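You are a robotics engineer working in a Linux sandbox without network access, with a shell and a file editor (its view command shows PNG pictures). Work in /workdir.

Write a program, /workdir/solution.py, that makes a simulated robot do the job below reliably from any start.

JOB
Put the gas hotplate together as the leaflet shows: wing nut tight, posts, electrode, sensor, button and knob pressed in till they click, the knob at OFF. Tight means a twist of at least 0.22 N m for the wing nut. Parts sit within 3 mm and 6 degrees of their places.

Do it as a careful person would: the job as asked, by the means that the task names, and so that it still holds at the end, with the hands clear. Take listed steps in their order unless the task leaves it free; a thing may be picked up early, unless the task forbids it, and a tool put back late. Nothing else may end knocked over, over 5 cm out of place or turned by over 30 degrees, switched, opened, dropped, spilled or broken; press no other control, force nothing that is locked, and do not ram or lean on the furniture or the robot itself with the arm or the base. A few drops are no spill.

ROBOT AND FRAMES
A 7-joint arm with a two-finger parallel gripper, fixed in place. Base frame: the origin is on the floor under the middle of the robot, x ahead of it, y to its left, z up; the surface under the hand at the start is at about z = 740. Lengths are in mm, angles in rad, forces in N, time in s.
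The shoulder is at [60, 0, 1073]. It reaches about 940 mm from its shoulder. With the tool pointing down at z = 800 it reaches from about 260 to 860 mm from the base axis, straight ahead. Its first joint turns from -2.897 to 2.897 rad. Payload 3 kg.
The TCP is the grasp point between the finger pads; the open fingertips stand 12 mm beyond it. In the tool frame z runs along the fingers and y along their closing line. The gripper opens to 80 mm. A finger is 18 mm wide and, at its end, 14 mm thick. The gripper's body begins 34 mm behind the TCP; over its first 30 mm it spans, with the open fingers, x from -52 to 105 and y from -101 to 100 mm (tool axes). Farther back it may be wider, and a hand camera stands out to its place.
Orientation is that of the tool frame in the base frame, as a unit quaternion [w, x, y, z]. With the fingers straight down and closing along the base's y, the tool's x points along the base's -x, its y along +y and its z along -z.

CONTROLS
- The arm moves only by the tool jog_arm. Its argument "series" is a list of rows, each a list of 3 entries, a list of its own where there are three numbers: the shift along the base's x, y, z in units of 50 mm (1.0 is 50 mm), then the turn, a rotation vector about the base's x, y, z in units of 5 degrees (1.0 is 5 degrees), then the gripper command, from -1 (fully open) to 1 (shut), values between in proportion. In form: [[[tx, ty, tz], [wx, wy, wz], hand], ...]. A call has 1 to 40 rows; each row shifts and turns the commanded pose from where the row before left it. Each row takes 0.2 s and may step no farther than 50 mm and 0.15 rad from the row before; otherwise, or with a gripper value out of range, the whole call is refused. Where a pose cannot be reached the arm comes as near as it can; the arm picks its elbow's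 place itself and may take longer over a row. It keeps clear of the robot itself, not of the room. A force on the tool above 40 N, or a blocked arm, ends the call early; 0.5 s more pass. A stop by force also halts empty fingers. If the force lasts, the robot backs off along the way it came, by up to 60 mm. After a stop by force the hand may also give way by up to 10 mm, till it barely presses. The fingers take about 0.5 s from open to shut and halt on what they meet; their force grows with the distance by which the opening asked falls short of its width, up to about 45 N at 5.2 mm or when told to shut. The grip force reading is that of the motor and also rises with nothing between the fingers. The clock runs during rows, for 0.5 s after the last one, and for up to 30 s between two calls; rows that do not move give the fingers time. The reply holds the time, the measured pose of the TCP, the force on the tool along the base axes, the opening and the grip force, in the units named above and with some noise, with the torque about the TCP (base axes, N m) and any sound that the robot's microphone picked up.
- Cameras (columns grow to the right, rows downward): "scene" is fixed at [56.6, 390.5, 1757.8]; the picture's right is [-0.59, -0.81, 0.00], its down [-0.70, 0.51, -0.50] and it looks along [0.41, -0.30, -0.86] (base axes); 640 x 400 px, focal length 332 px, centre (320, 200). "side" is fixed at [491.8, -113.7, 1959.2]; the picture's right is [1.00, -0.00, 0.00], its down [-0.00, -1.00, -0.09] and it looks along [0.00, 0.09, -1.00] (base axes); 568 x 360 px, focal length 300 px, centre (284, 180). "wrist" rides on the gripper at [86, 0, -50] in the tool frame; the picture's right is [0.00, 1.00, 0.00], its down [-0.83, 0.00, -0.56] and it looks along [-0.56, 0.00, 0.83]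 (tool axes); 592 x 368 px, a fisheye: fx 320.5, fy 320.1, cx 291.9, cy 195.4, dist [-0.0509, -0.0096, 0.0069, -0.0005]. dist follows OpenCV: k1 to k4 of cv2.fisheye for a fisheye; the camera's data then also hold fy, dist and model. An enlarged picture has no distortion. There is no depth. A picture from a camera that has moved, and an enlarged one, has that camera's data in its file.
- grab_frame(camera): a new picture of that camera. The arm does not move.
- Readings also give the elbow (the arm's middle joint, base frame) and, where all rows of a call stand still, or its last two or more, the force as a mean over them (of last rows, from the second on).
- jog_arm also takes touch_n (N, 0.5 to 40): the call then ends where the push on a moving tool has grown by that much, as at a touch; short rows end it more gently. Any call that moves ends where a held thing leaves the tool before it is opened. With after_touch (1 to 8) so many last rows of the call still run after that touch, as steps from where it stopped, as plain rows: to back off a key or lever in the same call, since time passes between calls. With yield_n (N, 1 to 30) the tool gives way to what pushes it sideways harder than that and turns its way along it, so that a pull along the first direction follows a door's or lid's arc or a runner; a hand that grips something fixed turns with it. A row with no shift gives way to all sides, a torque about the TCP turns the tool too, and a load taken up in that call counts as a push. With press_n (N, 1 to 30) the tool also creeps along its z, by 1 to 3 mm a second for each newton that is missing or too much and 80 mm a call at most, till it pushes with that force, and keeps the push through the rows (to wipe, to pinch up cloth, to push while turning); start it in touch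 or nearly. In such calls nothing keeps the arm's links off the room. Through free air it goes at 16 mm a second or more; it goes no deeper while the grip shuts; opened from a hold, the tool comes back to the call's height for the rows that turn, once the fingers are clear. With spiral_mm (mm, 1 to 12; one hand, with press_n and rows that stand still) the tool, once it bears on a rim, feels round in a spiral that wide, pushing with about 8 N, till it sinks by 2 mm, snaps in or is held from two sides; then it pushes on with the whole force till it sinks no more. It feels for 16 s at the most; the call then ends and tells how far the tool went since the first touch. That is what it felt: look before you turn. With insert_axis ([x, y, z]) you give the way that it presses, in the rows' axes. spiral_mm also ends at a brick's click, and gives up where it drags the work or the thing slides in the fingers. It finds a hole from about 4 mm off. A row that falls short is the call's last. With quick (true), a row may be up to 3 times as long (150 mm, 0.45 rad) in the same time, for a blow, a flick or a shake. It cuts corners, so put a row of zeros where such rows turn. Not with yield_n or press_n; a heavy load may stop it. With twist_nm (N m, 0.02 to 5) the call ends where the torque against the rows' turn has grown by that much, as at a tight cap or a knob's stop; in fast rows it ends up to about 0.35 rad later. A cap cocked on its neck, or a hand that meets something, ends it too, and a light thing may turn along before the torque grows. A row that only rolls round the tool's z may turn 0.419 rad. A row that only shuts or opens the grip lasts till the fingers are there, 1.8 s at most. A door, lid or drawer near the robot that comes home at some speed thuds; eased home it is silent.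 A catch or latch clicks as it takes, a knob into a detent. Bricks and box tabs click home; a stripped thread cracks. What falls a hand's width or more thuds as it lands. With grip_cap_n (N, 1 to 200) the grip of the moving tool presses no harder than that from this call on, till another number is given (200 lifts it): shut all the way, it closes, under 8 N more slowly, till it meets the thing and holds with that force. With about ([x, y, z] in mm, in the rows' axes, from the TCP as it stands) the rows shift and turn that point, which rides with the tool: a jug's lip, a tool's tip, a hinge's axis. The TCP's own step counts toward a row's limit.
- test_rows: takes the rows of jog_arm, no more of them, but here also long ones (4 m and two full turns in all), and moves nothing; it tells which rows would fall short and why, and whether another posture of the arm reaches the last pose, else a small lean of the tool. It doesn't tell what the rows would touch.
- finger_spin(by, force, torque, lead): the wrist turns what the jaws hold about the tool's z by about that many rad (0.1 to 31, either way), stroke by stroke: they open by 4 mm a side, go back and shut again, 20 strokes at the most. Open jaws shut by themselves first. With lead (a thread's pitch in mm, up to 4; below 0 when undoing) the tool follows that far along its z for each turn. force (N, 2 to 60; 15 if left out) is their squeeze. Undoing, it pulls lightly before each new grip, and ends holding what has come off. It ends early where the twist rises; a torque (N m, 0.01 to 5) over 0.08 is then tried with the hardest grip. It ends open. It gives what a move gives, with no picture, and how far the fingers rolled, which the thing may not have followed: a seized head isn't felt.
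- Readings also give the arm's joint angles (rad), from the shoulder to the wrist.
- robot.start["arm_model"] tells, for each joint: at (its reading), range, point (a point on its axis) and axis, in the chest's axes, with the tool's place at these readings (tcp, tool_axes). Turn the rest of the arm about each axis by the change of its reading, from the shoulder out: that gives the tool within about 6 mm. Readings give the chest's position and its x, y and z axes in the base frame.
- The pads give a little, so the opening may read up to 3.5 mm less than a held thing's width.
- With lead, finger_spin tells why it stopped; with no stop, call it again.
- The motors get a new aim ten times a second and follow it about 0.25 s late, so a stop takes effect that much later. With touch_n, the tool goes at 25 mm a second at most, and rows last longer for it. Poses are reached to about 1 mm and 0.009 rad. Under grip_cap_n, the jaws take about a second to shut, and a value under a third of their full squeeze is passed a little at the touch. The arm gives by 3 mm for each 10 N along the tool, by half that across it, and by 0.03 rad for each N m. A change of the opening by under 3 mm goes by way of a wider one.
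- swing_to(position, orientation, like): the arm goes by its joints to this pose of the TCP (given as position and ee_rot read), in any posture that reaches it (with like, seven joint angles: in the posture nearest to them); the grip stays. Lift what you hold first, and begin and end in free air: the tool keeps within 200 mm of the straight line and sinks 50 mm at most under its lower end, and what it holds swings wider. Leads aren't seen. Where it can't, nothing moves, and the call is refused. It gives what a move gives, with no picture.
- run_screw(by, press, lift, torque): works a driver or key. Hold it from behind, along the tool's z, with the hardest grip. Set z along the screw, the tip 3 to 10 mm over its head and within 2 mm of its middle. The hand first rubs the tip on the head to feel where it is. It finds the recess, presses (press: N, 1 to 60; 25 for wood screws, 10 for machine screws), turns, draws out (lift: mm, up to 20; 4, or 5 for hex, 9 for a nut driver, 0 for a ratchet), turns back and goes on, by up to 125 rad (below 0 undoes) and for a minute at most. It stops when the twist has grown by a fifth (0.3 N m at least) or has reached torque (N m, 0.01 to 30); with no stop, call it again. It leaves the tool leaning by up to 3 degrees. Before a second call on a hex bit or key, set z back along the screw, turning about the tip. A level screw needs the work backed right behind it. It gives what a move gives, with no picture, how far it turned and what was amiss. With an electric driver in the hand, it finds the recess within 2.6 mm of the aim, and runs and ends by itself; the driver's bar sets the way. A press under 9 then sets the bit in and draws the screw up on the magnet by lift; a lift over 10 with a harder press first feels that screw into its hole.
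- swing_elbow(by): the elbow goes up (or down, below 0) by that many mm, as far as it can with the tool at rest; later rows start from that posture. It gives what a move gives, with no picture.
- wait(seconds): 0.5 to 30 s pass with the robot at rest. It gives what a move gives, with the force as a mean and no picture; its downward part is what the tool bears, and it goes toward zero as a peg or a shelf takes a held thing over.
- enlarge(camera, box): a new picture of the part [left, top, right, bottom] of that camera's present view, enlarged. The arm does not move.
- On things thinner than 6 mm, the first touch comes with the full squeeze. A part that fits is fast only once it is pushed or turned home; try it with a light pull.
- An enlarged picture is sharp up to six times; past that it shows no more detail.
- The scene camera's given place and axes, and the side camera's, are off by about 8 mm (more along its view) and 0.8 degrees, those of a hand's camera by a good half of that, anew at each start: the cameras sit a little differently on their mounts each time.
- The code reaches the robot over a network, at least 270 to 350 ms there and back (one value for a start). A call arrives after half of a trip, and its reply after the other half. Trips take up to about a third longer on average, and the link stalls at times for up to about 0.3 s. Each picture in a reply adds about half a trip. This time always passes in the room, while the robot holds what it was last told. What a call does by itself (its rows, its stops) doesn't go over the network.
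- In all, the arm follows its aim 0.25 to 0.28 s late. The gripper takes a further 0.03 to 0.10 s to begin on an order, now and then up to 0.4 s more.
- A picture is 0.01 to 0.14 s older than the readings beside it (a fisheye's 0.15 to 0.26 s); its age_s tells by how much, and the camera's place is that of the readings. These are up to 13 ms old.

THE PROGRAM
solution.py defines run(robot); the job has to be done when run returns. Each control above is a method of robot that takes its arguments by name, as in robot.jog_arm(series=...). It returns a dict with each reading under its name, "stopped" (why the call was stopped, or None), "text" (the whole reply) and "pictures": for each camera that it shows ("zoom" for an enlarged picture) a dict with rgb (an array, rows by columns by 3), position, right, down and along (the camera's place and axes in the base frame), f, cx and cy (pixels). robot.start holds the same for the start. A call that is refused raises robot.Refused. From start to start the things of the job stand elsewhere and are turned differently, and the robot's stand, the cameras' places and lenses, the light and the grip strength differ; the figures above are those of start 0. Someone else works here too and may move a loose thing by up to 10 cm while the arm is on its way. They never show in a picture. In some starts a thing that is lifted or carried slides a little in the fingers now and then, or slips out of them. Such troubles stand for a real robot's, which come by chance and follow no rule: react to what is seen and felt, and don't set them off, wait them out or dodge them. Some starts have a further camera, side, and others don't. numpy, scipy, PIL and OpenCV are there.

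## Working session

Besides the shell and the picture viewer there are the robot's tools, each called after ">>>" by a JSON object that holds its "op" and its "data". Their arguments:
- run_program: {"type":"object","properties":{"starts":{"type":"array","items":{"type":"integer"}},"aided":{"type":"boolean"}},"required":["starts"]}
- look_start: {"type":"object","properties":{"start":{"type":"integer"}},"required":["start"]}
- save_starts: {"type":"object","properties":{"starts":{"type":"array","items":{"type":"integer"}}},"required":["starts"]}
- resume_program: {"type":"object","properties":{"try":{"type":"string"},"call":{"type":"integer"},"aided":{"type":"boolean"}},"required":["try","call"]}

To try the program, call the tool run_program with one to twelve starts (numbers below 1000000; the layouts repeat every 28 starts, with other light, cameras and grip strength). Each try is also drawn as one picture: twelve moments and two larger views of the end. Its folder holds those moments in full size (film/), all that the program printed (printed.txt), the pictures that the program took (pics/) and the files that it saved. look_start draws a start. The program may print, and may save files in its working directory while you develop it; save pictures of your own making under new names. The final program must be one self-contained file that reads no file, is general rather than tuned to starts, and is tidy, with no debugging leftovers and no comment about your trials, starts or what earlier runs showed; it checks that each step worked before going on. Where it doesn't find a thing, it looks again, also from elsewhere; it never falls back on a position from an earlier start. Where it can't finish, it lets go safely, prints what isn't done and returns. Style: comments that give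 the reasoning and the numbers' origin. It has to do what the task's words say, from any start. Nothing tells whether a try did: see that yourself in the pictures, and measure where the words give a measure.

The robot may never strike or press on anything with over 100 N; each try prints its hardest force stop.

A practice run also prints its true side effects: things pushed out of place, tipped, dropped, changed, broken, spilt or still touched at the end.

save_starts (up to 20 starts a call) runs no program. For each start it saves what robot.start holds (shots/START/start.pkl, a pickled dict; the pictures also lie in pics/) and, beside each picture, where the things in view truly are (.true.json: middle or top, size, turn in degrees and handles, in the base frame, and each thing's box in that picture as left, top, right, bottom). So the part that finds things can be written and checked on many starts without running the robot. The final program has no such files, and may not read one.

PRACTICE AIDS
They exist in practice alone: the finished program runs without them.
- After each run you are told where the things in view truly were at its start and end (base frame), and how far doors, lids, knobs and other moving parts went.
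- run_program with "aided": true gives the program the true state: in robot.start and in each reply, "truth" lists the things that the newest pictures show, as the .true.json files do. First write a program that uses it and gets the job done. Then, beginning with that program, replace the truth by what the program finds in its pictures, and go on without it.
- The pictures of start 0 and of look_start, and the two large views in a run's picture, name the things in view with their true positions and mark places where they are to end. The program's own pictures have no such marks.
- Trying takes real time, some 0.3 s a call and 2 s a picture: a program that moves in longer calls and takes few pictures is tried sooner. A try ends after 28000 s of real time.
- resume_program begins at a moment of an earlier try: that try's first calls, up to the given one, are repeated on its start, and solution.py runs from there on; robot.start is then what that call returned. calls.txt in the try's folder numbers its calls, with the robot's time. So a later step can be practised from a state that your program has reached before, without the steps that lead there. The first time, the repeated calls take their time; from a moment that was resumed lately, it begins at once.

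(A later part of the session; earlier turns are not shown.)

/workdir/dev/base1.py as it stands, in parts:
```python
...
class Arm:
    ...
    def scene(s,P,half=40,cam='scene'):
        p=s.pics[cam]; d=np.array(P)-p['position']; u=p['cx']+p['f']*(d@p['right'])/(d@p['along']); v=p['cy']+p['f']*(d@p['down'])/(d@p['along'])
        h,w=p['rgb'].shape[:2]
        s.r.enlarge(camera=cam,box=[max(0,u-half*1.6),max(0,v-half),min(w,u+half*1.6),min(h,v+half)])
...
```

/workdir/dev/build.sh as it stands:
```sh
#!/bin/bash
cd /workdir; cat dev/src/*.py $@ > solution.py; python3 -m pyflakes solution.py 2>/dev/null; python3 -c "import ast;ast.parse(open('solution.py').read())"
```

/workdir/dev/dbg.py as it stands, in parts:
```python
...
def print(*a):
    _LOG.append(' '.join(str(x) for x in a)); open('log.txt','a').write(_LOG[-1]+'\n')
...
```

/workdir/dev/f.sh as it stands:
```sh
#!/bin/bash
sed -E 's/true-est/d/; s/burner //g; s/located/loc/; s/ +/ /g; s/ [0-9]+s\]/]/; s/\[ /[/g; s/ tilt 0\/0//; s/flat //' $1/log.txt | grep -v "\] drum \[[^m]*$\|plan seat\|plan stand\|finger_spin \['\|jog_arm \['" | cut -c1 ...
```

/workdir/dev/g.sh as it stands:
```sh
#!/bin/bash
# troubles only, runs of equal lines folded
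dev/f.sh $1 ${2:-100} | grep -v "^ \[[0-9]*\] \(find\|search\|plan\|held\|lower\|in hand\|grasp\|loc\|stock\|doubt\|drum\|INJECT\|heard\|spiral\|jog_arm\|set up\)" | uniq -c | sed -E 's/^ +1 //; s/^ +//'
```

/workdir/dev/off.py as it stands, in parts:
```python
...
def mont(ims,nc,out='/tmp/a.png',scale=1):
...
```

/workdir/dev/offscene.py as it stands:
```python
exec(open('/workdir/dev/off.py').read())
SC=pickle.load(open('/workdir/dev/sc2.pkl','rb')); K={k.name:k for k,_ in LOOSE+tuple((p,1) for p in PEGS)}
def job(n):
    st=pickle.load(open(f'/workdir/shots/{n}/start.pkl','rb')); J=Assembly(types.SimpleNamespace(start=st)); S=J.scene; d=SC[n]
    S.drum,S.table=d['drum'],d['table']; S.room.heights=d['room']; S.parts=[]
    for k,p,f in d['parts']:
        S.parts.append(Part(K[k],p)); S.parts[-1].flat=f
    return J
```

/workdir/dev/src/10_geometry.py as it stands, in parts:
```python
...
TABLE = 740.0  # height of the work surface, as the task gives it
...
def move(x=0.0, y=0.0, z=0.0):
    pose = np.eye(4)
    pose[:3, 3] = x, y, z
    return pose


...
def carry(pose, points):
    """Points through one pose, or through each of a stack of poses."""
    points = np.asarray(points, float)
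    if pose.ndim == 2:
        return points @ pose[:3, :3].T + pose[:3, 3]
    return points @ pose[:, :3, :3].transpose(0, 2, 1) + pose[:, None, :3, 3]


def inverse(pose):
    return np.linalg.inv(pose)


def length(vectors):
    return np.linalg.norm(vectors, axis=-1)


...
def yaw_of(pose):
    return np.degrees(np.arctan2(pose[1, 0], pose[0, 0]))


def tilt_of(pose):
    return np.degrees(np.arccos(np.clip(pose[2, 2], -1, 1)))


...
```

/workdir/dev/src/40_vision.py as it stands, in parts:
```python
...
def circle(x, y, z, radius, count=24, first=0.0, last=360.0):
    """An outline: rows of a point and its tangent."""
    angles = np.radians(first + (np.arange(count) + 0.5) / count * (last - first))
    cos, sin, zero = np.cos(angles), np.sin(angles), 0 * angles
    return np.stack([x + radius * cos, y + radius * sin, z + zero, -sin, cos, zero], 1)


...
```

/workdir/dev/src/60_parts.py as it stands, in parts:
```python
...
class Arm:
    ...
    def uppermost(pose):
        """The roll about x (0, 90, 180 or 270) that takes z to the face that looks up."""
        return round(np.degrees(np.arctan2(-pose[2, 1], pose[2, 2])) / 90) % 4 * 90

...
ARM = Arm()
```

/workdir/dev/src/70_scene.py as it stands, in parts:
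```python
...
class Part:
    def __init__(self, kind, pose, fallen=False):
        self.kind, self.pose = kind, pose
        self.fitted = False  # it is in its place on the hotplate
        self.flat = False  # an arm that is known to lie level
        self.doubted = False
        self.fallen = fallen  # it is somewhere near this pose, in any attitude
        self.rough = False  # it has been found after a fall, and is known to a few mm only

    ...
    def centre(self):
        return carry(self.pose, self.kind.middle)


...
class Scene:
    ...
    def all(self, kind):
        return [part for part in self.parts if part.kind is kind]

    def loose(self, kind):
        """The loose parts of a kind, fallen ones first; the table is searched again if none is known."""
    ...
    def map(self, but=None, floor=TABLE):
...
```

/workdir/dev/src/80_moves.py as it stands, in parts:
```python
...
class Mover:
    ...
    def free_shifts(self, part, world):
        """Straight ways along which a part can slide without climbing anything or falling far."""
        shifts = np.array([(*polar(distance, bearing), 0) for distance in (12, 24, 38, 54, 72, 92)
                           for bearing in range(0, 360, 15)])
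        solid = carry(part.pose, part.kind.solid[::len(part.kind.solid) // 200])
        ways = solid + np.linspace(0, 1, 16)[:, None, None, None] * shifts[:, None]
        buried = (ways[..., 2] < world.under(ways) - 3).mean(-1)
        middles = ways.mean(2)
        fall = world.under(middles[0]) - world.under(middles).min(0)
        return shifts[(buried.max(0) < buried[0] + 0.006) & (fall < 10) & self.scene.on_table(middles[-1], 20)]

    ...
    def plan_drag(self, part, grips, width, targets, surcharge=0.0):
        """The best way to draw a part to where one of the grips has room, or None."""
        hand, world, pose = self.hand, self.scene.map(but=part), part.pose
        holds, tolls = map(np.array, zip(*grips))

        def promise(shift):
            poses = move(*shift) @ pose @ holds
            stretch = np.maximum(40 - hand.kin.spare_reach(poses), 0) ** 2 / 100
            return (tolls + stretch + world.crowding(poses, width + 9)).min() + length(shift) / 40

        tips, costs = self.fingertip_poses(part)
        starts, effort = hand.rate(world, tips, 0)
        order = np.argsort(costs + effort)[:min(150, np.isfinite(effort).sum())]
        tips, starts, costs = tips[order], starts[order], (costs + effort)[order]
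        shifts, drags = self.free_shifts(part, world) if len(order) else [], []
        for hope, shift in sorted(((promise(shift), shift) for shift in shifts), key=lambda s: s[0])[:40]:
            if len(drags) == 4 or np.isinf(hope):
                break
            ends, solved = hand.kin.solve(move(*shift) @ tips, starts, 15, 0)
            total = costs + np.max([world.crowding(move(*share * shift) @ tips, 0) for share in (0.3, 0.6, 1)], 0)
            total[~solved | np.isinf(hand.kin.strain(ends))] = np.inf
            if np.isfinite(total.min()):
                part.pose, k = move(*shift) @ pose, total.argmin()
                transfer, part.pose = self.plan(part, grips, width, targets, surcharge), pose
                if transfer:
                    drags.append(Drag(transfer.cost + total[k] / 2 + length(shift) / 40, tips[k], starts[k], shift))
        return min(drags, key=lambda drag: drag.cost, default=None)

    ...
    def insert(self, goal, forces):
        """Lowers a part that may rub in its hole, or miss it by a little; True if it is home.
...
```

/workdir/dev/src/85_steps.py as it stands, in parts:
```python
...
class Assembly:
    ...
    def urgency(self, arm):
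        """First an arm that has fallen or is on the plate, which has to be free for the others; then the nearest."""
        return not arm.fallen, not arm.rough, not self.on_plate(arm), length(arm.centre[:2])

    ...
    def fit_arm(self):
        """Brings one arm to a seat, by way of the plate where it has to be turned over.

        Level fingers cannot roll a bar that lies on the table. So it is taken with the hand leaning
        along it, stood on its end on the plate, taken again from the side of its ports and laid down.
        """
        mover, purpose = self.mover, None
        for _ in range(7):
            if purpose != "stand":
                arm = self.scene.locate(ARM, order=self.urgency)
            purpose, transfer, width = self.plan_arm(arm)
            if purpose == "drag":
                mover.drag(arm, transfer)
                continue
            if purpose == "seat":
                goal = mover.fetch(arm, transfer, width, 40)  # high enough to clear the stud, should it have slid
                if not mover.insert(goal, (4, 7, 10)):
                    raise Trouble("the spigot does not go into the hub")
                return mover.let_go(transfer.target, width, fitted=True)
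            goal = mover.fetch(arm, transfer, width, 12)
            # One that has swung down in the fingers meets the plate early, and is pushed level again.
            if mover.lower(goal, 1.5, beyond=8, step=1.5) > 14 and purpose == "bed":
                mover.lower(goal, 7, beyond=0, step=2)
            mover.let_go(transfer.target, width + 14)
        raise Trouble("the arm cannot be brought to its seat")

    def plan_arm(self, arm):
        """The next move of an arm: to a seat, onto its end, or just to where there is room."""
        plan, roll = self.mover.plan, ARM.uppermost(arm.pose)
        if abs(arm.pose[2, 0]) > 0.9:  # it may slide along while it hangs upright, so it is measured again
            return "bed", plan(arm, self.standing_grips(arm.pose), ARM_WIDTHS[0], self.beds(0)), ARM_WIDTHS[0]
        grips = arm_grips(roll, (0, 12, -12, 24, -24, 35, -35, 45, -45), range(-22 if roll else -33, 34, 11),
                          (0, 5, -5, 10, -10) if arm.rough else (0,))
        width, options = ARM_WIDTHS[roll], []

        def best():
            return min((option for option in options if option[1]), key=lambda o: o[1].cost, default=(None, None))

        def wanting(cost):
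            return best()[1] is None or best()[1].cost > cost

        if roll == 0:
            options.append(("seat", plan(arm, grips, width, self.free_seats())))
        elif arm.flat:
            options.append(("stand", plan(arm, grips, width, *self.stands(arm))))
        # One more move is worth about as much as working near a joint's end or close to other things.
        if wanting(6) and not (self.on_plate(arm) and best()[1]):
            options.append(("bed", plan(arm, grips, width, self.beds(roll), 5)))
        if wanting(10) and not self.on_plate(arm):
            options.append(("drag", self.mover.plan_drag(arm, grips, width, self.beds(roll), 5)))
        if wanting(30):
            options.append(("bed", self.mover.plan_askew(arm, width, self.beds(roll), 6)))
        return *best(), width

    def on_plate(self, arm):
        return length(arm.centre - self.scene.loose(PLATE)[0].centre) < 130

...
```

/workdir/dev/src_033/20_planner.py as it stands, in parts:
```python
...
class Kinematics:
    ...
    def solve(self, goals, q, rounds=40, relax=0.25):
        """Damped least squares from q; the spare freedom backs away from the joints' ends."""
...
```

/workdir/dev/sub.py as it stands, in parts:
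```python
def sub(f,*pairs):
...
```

```bash
cd /workdir; cat > /tmp/t2.py <<'E'
exec(open('/workdir/dev/offscene.py').read())
ims=[]
for n in map(int,sys.argv[1:]):
    J=job(n); S=J.scene; H=S.map().heights
    im=np.clip((H-TABLE)*2.5+30,0,255).astype(np.uint8); im=np.dstack([im]*3)
    cv2.circle(im,(600,180),402,(255,0,0),1); cv2.circle(im,(600,180),440,(0,255,0),1)
    im=im[::-1,::-1][150:600,250:950].copy()
    ims.append(im)
    print(n,S.drum[:3,3],yaw_of(S.drum))
    for a in S.all(ARM):
        print('  ',a.centre.round(),carry(inverse(S.drum),a.centre).round(),'r',round(length(a.centre[:2]-(60,0))),'yaw',round(yaw_of(a.pose)),'roll',ARM.uppermost(a.pose),a.flat)
mont(ims,2)
E
python3 /tmp/t2.py 7 3 5 9
```

```text
7 [570.  371.4 740. ] 44.81742063957706
   [558.  75. 747.] [-217. -202.    7.] r 504 yaw 31 roll 270 True
   [776. 195. 768.] [  22. -270.   28.] r 742 yaw 31 roll 0 False
   [766. 412. 747.] [ 167. -110.    7.] r 817 yaw -88 roll 270 True
   [706. -23. 747.] [-182. -376.    7.] r 647 yaw 54 roll 270 True
   [737. 324. 748.] [  85. -152.    8.] r 751 yaw 28 roll 270 False
   [636.  42. 747.] [-185. -280.    7.] r 577 yaw 163 roll 270 True
3 [615.7 -39.2 739.5] -0.34380897741377964
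   [791.  -1. 746.] [175.  39.   6.] r 731 yaw -105 roll 270 True
   [ 520. -463.  747.] [ -93. -425.    8.] r 653 yaw 179 roll 270 True
   [ 784. -255.  747.] [ 169. -215.    7.] r 767 yaw -163 roll 270 True
   [ 407. -348.  747.] [-207. -310.    8.] r 492 yaw 95 roll 270 True
   [ 390. -236.  747.] [-225. -198.    8.] r 406 yaw 94 roll 270 True
   [ 649. -249.  768.] [  34. -210.   29.] r 639 yaw 105 roll 0 False
5 [534.5 407.2 739.5] 45.12826168149309
   [639. 188. 767.] [ -82. -229.   28.] r 609 yaw -47 roll 0 False
   [845. 322. 745.] [ 158. -280.    6.] r 848 yaw -86 roll 270 True
   [671. 218. 767.] [ -38. -231.   27.] r 649 yaw -47 roll 0 False
   [785. 371. 751.] [ 151. -203.   11.] r 815 yaw 51 roll 270 False
   [571.  85. 746.] [-202. -253.    7.] r 518 yaw -13 roll 180 True
   [687. 274. 767.] [  13. -202.   28.] r 684 yaw 145 roll 180 False
9 [730.2  -1.3 739.8] 1.269603318037566
   [ 631. -238.  755.] [-104. -234.   15.] r 619 yaw 6 roll 270 True
   [ 820. -425.  745.] [  80. -425.    6.] r 871 yaw -83 roll 270 True
   [478.  -5. 747.] [-252.    2.    7.] r 418 yaw 69 roll 270 True
   [ 791. -189.  756.] [  57. -189.   16.] r 755 yaw 163 roll 0 False
   [ 897. -276.  745.] [ 161. -279.    5.] r 881 yaw -35 roll 270 True
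   [ 504. -290.  747.] [-232. -283.    7.] r 531 yaw 43 roll 270 True
```

View /tmp/a.png

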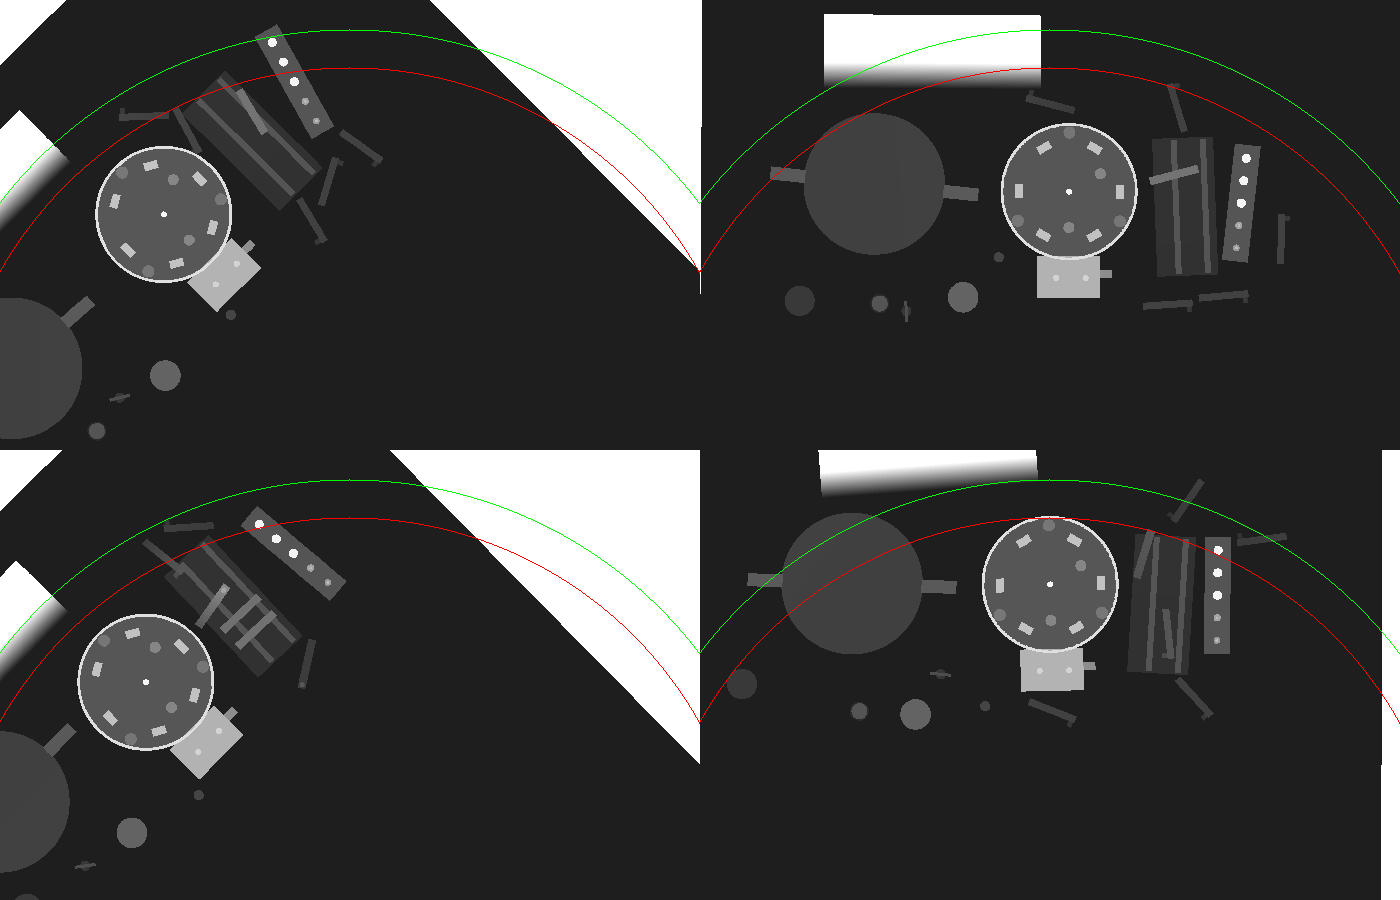

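```bash
cd /workdir; cat dev/sub.py; cat > /tmp/p.py <<'E'
import sys; sys.path.insert(0,'/workdir/dev')
from sub import sub
sub('70_scene.py',("        self.doubted = False\n","        self.doubted = False\n        self.put_off = 0  # how often it was too hard to get at, and others were taken first\n"))
sub('80_moves.py',("(12, 24, 38, 54, 72, 92)\n                           for bearing in range(0, 360, 15)])","(12, 24, 38, 54, 72, 92, 120, 160, 220)\n                           for bearing in range(0, 360, 8)])"),
 ("np.linspace(0, 1, 16)[:, None","np.linspace(0, 1, 24)[:, None"),
 ("for share in (0.3, 0.6, 1)], 0)","for share in shares], 0)"),
 ("            ends, solved = hand.kin.solve(move(*shift) @ tips, starts, 15, 0)\n","            ends, solved = hand.kin.solve(move(*shift) @ tips, starts, 15, 0)\n            shares = np.linspace(1, 0, int(length(shift) / 15) + 2, endpoint=False)\n"))
sub('85_steps.py',("return not arm.fallen, not arm.rough, not self.on_plate(arm), length(arm.centre[:2])","return not arm.fallen, not self.on_plate(arm), arm.put_off, not arm.rough, length(arm.centre[:2])"),
 ("        for _ in range(7):\n            if purpose","        for _ in range(12):\n            if purpose"),
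 ("""            if purpose == "drag":
""","""            if purpose is None:
                arm.put_off += 1
                continue
            if purpose == "drag":
"""),
 ("""        if wanting(10) and not self.on_plate(arm):
""","""        others = [other for other in self.scene.loose(ARM) if other is not arm]
        if wanting(10) and not (arm.put_off or arm.rough or self.on_plate(arm)) and others:
            return None, None, width  # there may be more room once the others are gone
        if wanting(10) and not self.on_plate(arm):
"""))
E
python3 /tmp/p.py; cat > /tmp/t1.py <<'E'
exec(open('/workdir/dev/offscene.py').read())
for n in map(int,sys.argv[1:]):
    J=job(n); S=J.scene; t=time.time(); out=[]
    for it in range(20):
        if not S.all(ARM): break
        a=min(S.all(ARM),key=J.urgency)
        p,T,w=J.plan_arm(a); s='%s%.1f'%(p,T.cost) if T else 'off'
        if p is None: a.put_off+=1
        elif p=='drag':
            s+='%s%s lean%.0f'%(carry(inverse(S.drum),a.pose[:3,3])[:2].round(),(T.shift@S.drum[:3,:3])[:2].round(),180-tilt_of(T.pose)); a.pose=move(*T.shift)@a.pose
        else: S.parts.remove(a)
        if T and getattr(T,'askew',0): s+='ASKEW%s'%carry(inverse(S.drum),a.pose[:3,3]).round()
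        out.append(s)
    print(n,out,'%.0fs'%(time.time()-t),flush=True)
E
(timeout 550 python3 /tmp/t1.py 7 3 5 0 &  timeout 550 python3 /tmp/t1.py 9 10 2 1; wait)
```

```text
def sub(f,*pairs):
    p='/workdir/dev/src/'+f; s=open(p).read()
    for a,b in pairs:
        if isinstance(a,tuple):
            i=s.index(a[0]); j=s.index(a[1],i) if a[1] else len(s); s=s[:i]+b+s[j:]
        else:
            assert s.count(a)==1,(f,a,s.count(a)); s=s.replace(a,b)
    open(p,'w').write(s)
7 ['stand1.1', 'stand1.3', 'stand1.2', 'seat2.3', 'off', 'off', 'off', 'bed19.1ASKEW[ 167. -110.    7.]', 'drag16.3[  85. -152.][23.  8.] lean20', 'bed12.9'] 49s
9 ['off', 'stand1.2', 'off', 'off', 'off', 'off', 'drag9.2[-252.    2.][ -9. -71.] lean0', 'stand2.2', 'drag8.2[-104. -234.][-72.  -3.] lean0', 'stand1.3', 'drag9.7[  57. -189.][ 22. -10.] lean0', 'seat3.2', 'bed17.4ASKEW[  80. -425.    6.]', 'bed14.5ASKEW[ 161. -279.    5.]'] 76s
3 ['stand2.2', 'stand1.4', 'seat0.8', 'stand4.0', 'off', 'stand1.2', 'drag18.7[175.  39.][-61. 148.] lean20', 'stand3.9'] 31s
10 ['off', 'off', 'seat0.5', 'bed7.9', 'off', 'stand7.2', 'drag6.3[-180. -243.][-11.   5.] lean0', 'stand1.8', 'drag13.3[-102. -134.][-159.   18.] lean35', 'bed8.2', 'drag9.7[  33. -408.][-60. -70.] lean35', 'stand1.9'] 64s
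5 ['stand1.6', 'seat0.6', 'seat0.6', 'bed6.2', 'bed8.7', 'drag17.4[ 158. -280.][11. 91.] lean35', 'stand11.6'] 62s
0 ['stand4.2', 'stand2.0', 'seat0.7', 'bed7.3', 'stand5.6', 'stand4.0'] 16s
2 ['stand2.4', 'stand1.7', 'off', 'seat1.9', 'bed5.6', 'stand4.2', 'drag9.4[ -68. -184.][-120.   -3.] lean0', 'seat1.4'] 24s
1 ['seat1.4', 'seat0.4', 'seat0.3', 'seat0.4', 'stand1.8', 'stand2.9'] 9s
```

```bash
cd /workdir; dev/build.sh dev/dbg.py
```

```text
(no output)
```

>>> {"op": "run_program", "data": {"starts": [9,7,3,10], "aided": true}}

```text
start 9: the program ran to its end; ended at 1588 s after 614 calls; force stops 1, the hardest at 40 N; side effects: none; picture: runs/035_start9/film.png
truly, at the start (base frame, mm): gas hotplate drum middle [692.0, -2.0, 784.0], turned -89.0 degrees; burner hub middle [471.0, 268.0, 754.0], turned -94.0 degrees; burner arm middle [631.0, -233.0, 755.0], turned 6.0 degrees; burner arm middle [826.0, -423.0, 747.0], turned -82.0 degrees; burner arm middle [502.0, -286.0, 747.0], turned 43.0 degrees; burner arm middle [474.0, -3.0, 747.0], turned 68.0 degrees; burner arm middle [791.0, -188.0, 751.0], turned 163.0 degrees; burner arm middle [901.0, -272.0, 747.0], turned -34.0 degrees; burner cover middle [532.0, 617.0, 745.0], turned -116.0 degrees; crepe plate middle [733.0, 396.0, 752.0], turned 88.0 degrees; wing nut middle [551.0, 219.0, 749.0], turned -95.0 degrees; plate post middle [710.0, -335.0, 788.0], turned -90.0 degrees; plate post middle [755.0, -335.0, 788.0], turned -90.0 degrees; plate post middle [800.0, -335.0, 788.0], turned -90.0 degrees; spark electrode middle [665.0, -335.0, 776.0], turned -90.0 degrees; flame sensor middle [620.0, -335.0, 776.0], turned -90.0 degrees
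truly, at the end (base frame, mm): gas hotplate drum middle [692.0, -2.0, 784.0], turned -89.0 degrees; burner hub middle [730.0, -1.0, 776.0], turned -149.0 degrees; burner arm middle [732.0, -65.0, 791.0], turned -89.0 degrees; burner arm middle [729.0, 62.0, 791.0], turned 91.0 degrees; burner arm middle [784.0, 32.0, 791.0], turned 31.0 degrees; burner arm middle [786.0, -32.0, 791.0], turned -29.0 degrees; burner arm middle [675.0, 29.0, 791.0], turned 151.0 degrees; burner arm middle [676.0, -34.0, 791.0], turned -149.0 degrees; burner cover middle [731.0, -1.0, 808.0], turned -176.0 degrees; crepe plate middle [733.0, 396.0, 752.0], turned 88.0 degrees; wing nut middle [731.0, -1.0, 823.0], turned 129.0 degrees; plate post middle [710.0, -335.0, 788.0], turned -90.0 degrees; plate post middle [755.0, -335.0, 788.0], turned -90.0 degrees; plate post middle [800.0, -335.0, 788.0], turned -90.0 degrees; spark electrode middle [665.0, -335.0, 776.0], turned -90.0 degrees; flame sensor middle [620.0, -335.0, 776.0], turned -90.0 degrees
['!!! GAVE UP wing nut', 'Not done: wing nut, electrode, sensor, post, post, post, button, knob, plate'] drops 0 troubles 7    [614 1588s] end cpu 232 mem 270

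start 7: the program ran to its end; ended at 572 s after 305 calls; force stops 0; side effects: none; picture: runs/035_start7/film.png
truly, at the start (base frame, mm): gas hotplate drum middle [542.0, 344.0, 784.0], turned -45.0 degrees; burner hub middle [248.0, 369.0, 754.0], turned 101.0 degrees; burner arm middle [634.0, 38.0, 747.0], turned 163.0 degrees; burner arm middle [555.0, 79.0, 747.0], turned 31.0 degrees; burner arm middle [701.0, -21.0, 747.0], turned 55.0 degrees; burner arm middle [771.0, 413.0, 747.0], turned -88.0 degrees; burner arm middle [734.0, 328.0, 747.0], turned 29.0 degrees; burner arm middle [775.0, 195.0, 762.0], turned 31.0 degrees; burner cover middle [53.0, 578.0, 745.0], turned -92.0 degrees; crepe plate middle [262.0, 676.0, 752.0], turned 131.0 degrees; wing nut middle [204.0, 460.0, 749.0], turned 104.0 degrees; plate post middle [836.0, 111.0, 788.0], turned -60.0 degrees; plate post middle [875.0, 133.0, 788.0], turned -60.0 degrees; plate post middle [914.0, 155.0, 788.0], turned -60.0 degrees; spark electrode middle [797.0, 89.0, 776.0], turned -60.0 degrees; flame sensor middle [757.0, 67.0, 776.0], turned -60.0 degrees
truly, at the end (base frame, mm): gas hotplate drum middle [542.0, 344.0, 784.0], turned -45.0 degrees; burner hub middle [248.0, 371.0, 754.0], turned 101.0 degrees; burner arm middle [634.0, 38.0, 747.0], turned 163.0 degrees; burner arm middle [555.0, 79.0, 747.0], turned 31.0 degrees; burner arm middle [701.0, -21.0, 747.0], turned 55.0 degrees; burner arm middle [771.0, 413.0, 747.0], turned -88.0 degrees; burner arm middle [734.0, 328.0, 747.0], turned 29.0 degrees; burner arm middle [775.0, 195.0, 762.0], turned 31.0 degrees; burner cover middle [53.0, 578.0, 745.0], turned -92.0 degrees; crepe plate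 middle [262.0, 676.0, 752.0], turned 131.0 degrees; wing nut middle [204.0, 460.0, 749.0], turned 104.0 degrees; plate post middle [836.0, 111.0, 788.0], turned -60.0 degrees; plate post middle [875.0, 133.0, 788.0], turned -60.0 degrees; plate post middle [914.0, 155.0, 788.0], turned -60.0 degrees; spark electrode middle [797.0, 89.0, 776.0], turned -60.0 degrees; flame sensor middle [757.0, 67.0, 776.0], turned -60.0 degrees
['!!! GAVE UP hub', 'Not done: hub, burner arm 1, burner arm 2, burner arm 3, burner arm 4, burner arm 5, burner arm 6, cover, wing nut, electrode, sensor, post, post, post, button, knob, plate'] drops 1 troubles 3    [305 572s] end cpu 155 mem 255

start 3: the program ran to its end; ended at 1701 s after 740 calls; force stops 0; side effects: none; picture: runs/035_start3/film.png
truly, at the start (base frame, mm): gas hotplate drum middle [577.0, -40.0, 784.0], turned -90.0 degrees; burner hub middle [405.0, 172.0, 754.0], turned 153.0 degrees; burner arm middle [402.0, -350.0, 747.0], turned 95.0 degrees; burner arm middle [384.0, -238.0, 747.0], turned 93.0 degrees; burner arm middle [785.0, -260.0, 747.0], turned -163.0 degrees; burner arm middle [796.0, -3.0, 747.0], turned -107.0 degrees; burner arm middle [521.0, -468.0, 747.0], turned 180.0 degrees; burner arm middle [649.0, -250.0, 762.0], turned 105.0 degrees; burner cover middle [397.0, 499.0, 745.0], turned 102.0 degrees; crepe plate middle [633.0, 350.0, 752.0], turned -96.0 degrees; wing nut middle [371.0, 287.0, 749.0], turned -175.0 degrees; plate post middle [593.0, -385.0, 788.0], turned -95.0 degrees; plate post middle [638.0, -389.0, 788.0], turned -95.0 degrees; plate post middle [683.0, -393.0, 788.0], turned -95.0 degrees; spark electrode middle [548.0, -381.0, 776.0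], turned -95.0 degrees; flame sensor middle [504.0, -378.0, 776.0], turned -95.0 degrees
truly, at the end (base frame, mm): gas hotplate drum middle [577.0, -40.0, 784.0], turned -90.0 degrees; burner arm middle [615.0, -102.0, 791.0], turned -90.0 degrees; burner arm middle [670.0, -71.0, 791.0], turned -31.0 degrees; burner arm middle [616.0, 24.0, 791.0], turned 90.0 degrees; burner arm middle [671.0, -8.0, 791.0], turned 30.0 degrees; burner arm middle [560.0, -71.0, 791.0], turned -150.0 degrees; burner arm middle [561.0, -8.0, 791.0], turned 150.0 degrees; burner cover middle [615.0, -39.0, 808.0], turned 42.0 degrees; crepe plate middle [616.0, -41.0, 844.0], turned -91.0 degrees; plate post middle [733.0, -40.0, 802.0], turned -96.0 degrees; plate post middle [556.0, -142.0, 802.0], turned -50.0 degrees; plate post middle [556.0, 63.0, 802.0], turned -35.0 degrees; gas knob middle [442.0, -15.0, 811.0], turned -85.0 degrees; red spark button middle [442.0, -75.0, 808.0], turned -163.0 degrees; burner arm rest middle [586.0, -272.0, 750.0], turned -178.0 degrees; hotplate leaflet middle [931.0, 230.0, 873.0], turned -91.0 degrees
[] drops 1 troubles 8    [740 1700s] end cpu 183 mem 296

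start 10: the program ran to its end; ended at 1670 s after 841 calls; force stops 0; side effects: none; picture: runs/035_start10/film.png
truly, at the start (base frame, mm): gas hotplate drum middle [415.0, -401.0, 784.0], turned -135.0 degrees; burner hub middle [439.0, -125.0, 754.0], turned -90.0 degrees; burner arm middle [140.0, -466.0, 747.0], turned 27.0 degrees; burner arm middle [274.0, -450.0, 751.0], turned -43.0 degrees; burner arm middle [180.0, -736.0, 747.0], turned -53.0 degrees; burner arm middle [201.0, -540.0, 762.0], turned -107.0 degrees; burner arm middle [347.0, -732.0, 751.0], turned -4.0 degrees; burner arm middle [396.0, -647.0, 754.0], turned -44.0 degrees; burner cover middle [656.0, 21.0, 745.0], turned -142.0 degrees; crepe plate middle [732.0, -145.0, 752.0], turned -138.0 degrees; wing nut middle [555.0, -35.0, 749.0], turned 78.0 degrees; plate post middle [194.0, -668.0, 788.0], turned -135.0 degrees; plate post middle [226.0, -700.0, 788.0], turned -135.0 degrees; plate post middle [258.0, -732.0, 788.0], turned -135.0 degrees; spark electrode middle [162.0, -636.0, 776.0], turned -135.0 degrees; flame sensor middle [131.0, -605.0, 776.0], turned -135.0 degrees
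truly, at the end (base frame, mm): gas hotplate drum middle [415.0, -401.0, 784.0], turned -135.0 degrees; burner hub middle [442.0, -428.0, 776.0], turned -135.0 degrees; burner arm middle [381.0, -412.0, 792.0], turned 165.0 degrees; burner arm middle [426.0, -367.0, 792.0], turned 105.0 degrees; burner arm middle [486.0, -384.0, 792.0], turned 45.0 degrees; burner arm middle [459.0, -489.0, 792.0], turned -75.0 degrees; burner arm middle [397.0, -473.0, 792.0], turned -135.0 degrees; burner arm middle [503.0, -444.0, 792.0], turned -15.0 degrees; burner cover middle [623.0, -182.0, 758.0], turned -154.0 degrees; crepe plate middle [732.0, -145.0, 752.0], turned -138.0 degrees; wing nut middle [555.0, -35.0, 749.0], turned 78.0 degrees; plate post middle [194.0, -668.0, 788.0], turned -135.0 degrees; plate post middle [226.0, -700.0, 788.0], turned -135.0 degrees; plate post middle [258.0, -732.0, 788.0], turned -135.0 degrees; spark electrode middle [162.0, -636.0, 776.0], turned -135.0 degrees; flame sensor middle [131.0, -605.0, 776.0], turned -135.0 degrees
['!!! GAVE UP cover', 'Not done: cover, wing nut, electrode, sensor, post, post, post, button, knob, plate'] drops 5 troubles 10    [839 1669s] end cpu 304 mem 310
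```

```bash
cd /workdir; for s in 9 7 3 10; do echo "== $s"; dev/g.sh runs/035_start$s 130; done
```

```text
== 9
survey: done
hub: the hub has been moved
hub: done
arm 1: done
[151] drag arm cost 9.0 tilt 0 [-6.7 -53.6 0. ]
[167] drag arm cost 8.7 tilt 0 [-14.1 -52.1 0. ]
arm 2: done
[235] drag arm cost 8.4 tilt 0 [-89.6 20.9 0. ]
[252] drag arm cost 6.4 tilt 0 [-11.8 -2.3 0. ]
arm 3: the arm has been moved
arm 3: done
[350] drag arm cost 9.8 tilt 20 [22.9 -7.1 -0. ]
arm 4: done
arm 5: the arm has been moved
arm 5: done
2 arm 6: the arm has been moved
arm 6: done
cover: done
[605] finger_spin STOPPED the twist at the wrist rose to the torque asked for
[606] finger_spin STOPPED the twist at the wrist rose to the torque asked for
[607] finger_spin STOPPED the twist at the wrist rose to the torque asked for
[608] finger_spin STOPPED the twist at the wrist rose to the torque asked for
[609] finger_spin STOPPED the twist at the wrist rose to the torque asked for
wing nut: the wing nut does not come tight on the cover
!!! GAVE UP wing nut
Not done: wing nut, electrode, sensor, post, post, post, button, knob, plate
[614] end cpu 232 mem 270
== 7
survey: done
hub: the part slipped out of the fingers
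[45] DROP hub hand [-230. 226. 115.] from [-230. 226. 31.]
[47] now [(array([-228., 227., 14.]), 0)]
hub: the hub is nowhere to be seen
!!! GAVE UP hub
Not done: hub, arm 1, arm 2, arm 3, arm 4, arm 5, arm 6, cover, wing nut, electrode, sensor, post, post, post, button, knob, plate
[305] end cpu 155 mem 255
== 3
survey: done
hub: done
2 arm 1: the arm has been moved
arm 1: done
arm 2: the arm has been moved
arm 2: done
arm 3: done
arm 4: the arm has been moved
arm 4: done
arm 5: the part slipped out of the fingers
[316] DROP arm hand [161. -217. 40.] from [161. -217. 15.]
[318] now [(array([171., -221., 8.]), 90)]
arm 5: the arm has been moved
arm 5: done
[404] drag arm cost 15.2 tilt 20 [-40.5 154.8 0. ]
arm 6: the arm has been moved
arm 6: done
cover: done
[527] finger_spin STOPPED the twist at the wrist rose to the torque asked for
[529] travel 7.4
wing nut: done
electrode: the electrode has been moved
electrode: done
sensor: done
3 post: done
button: done
knob: done
[678] plate d [-0.3 -2.2 -0.1] yaw -97.0/-97 [-1. 0.3 -0.4] [-0.01, 0.06, 0.0] w 22.1 [([577.0, -40.0, 784.0], -90.0, 0)]
[681] plate d [-0.6 -1.7 0.2] yaw -97.0/-97 tilt 5/5 [0.1 -0.4 -5.1] [0.03, -0.05, 0.05] w 22.1 [([577.0, -40.0, 784.0], -90.0, 0
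[684] plate d [0.1 -2. 2.6] yaw -97.0/-97 tilt 14/14 [-0.1 1.5 -6.2] [-0.08, 0.0, 0.05] w 22.1 [([577.0, -40.0, 784.0], -90.0, 0)
[687] plate d [0. -1.5 1.2] yaw -95.0/-95 tilt 21/21 [-0.1 0.3 -5.2] [-0.02, -0.01, 0.11] w 22.1 [([577.0, -40.0, 784.0], -90.0, 
[690] plate d [-0.2 -1.1 1.5] yaw -91.0/-91 tilt 28/28 [-0.3 -1.5 -4.5] [0.03, -0.02, -0.01] w 22.1 [([577.0, -40.0, 784.0], -90.
[693] plate d [0.6 -1.2 1.6] yaw -91.0/-91 tilt 36/36 [0.3 1.2 -6.6] [-0.07, -0.01, -0.06] w 22.1 [([577.0, -40.0, 784.0], -90.0,
[696] plate d [0.4 -1.4 2.2] yaw -91.0/-91 tilt 35/36 [-0.7 0.8 -6.8] [0.2, 0.01, 0.02] w 22.1 [([577.0, -40.0, 784.0], -90.0, 0)
[699] plate d [-0.3 -1.9 0.5] yaw -91.0/-91 tilt 31/31 [2.2 3.5 -3.9] [-0.07, 0.27, -0.29] w 22.1 [([577.0, -40.0, 784.0], -90.0,
[702] plate d [-0.2 -2.8 0.2] yaw -90.0/-91 tilt 24/23 [0.3 1.5 -1.9] [0.05, 0.5, -0.08] w 22.1 [([577.0, -40.0, 784.0], -90.0, 0
[705] plate d [0.2 -2.2 -1.2] yaw -91.0/-90 tilt 17/16 [-1.1 4.9 -3.3] [-0.1, 0.46, -0.05] w 22.1 [([577.0, -40.0, 784.0], -90.0,
[708] plate d [-0.1 -2.6 -1.4] yaw -91.0/-91 tilt 10/9 [0.4 2.6 -1.9] [0.12, 0.54, -0.03] w 22.1 [([577.0, -40.0, 784.0], -90.0, 
[711] plate d [-0.1 -2.1 -1.5] yaw -91.0/-91 tilt 10/9 [-0.8 6.5 -5.4] [0.12, 0.36, -0.18] w 22.1 [([577.0, -40.0, 784.0], -90.0,
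[714] plate d [0.3 -1.8 -0.3] yaw -91.0/-91 tilt 5/4 [0.1 5.5 -3.3] [0.22, 0.38, -0.26] w 22.1 [([577.0, -40.0, 784.0], -90.0, 0)
[717] plate d [0.3 -2.1 0.4] yaw -91.0/-91 [-0.1 3.2 -3.9] [0.07, -0.03, -0.05] w 22.1 [([577.0, -40.0, 784.0], -90.0, 0)]
[721] check plate (array([0.1, 0.8, -2. ]), array([-0. , -0. , 1.6])) d [-1.5 -1.9 -1.4] yaw -91.0/-92
plate: done
[740] end cpu 183 mem 296
== 10
survey: done
hub: done
arm 1: done
arm 2: the part slipped out of the fingers
[101] DROP arm hand [28. 430. 68.] from [157. -183. 18.]
[103] now [(array([8., 401., 20.]), 90)]
arm 2: the arm has been moved
arm 2: done
arm 3: done
arm 4: the arm has been moved
arm 4: the part slipped out of the fingers
[269] DROP arm hand [-34. 393. 182.] from [-189. -263. 20.]
[271] now [(array([-49., 481., 24.]), 180)]
[293] swing_to STOPPED the held thing left the tool; the commanded pose is now the measured one
arm 4: the part slipped out of the fingers
[293] DROP arm hand [-62. 390. 97.] from [-45. 469. 28.]
[295] now [(array([-63., 462., 24.]), 180)]
arm 4: done
[365] drag arm cost 13.3 tilt 35 [-118.5 -18.8 0. ]
[385] swing_to STOPPED the held thing left the tool; the commanded pose is now the measured one
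arm 5: the part slipped out of the fingers
[385] DROP arm hand [-30. 396. 122.] from [-243. -151. 17.]
[387] now [(array([-56., 397., 20.]), 90)]
arm 5: the arm has been moved
arm 5: done
[470] drag arm cost 8.7 tilt 0 [-11.2 -71.1 0. ]
[487] drag arm cost 7.0 tilt 0 [-35.4 -40.8 0. ]
arm 6: done
[561] swing_to STOPPED the held thing left the tool; the commanded pose is now the measured one
cover: the part slipped out of the fingers
[561] DROP cover hand [-0. 2. 162.] from [-166. 468. 15.]
[563] now [(array([-47., 302., 18.]), 0)]
cover: the cover is nowhere to be seen
!!! GAVE UP cover
Not done: cover, wing nut, electrode, sensor, post, post, post, button, knob, plate
[839] end cpu 304 mem 310
```

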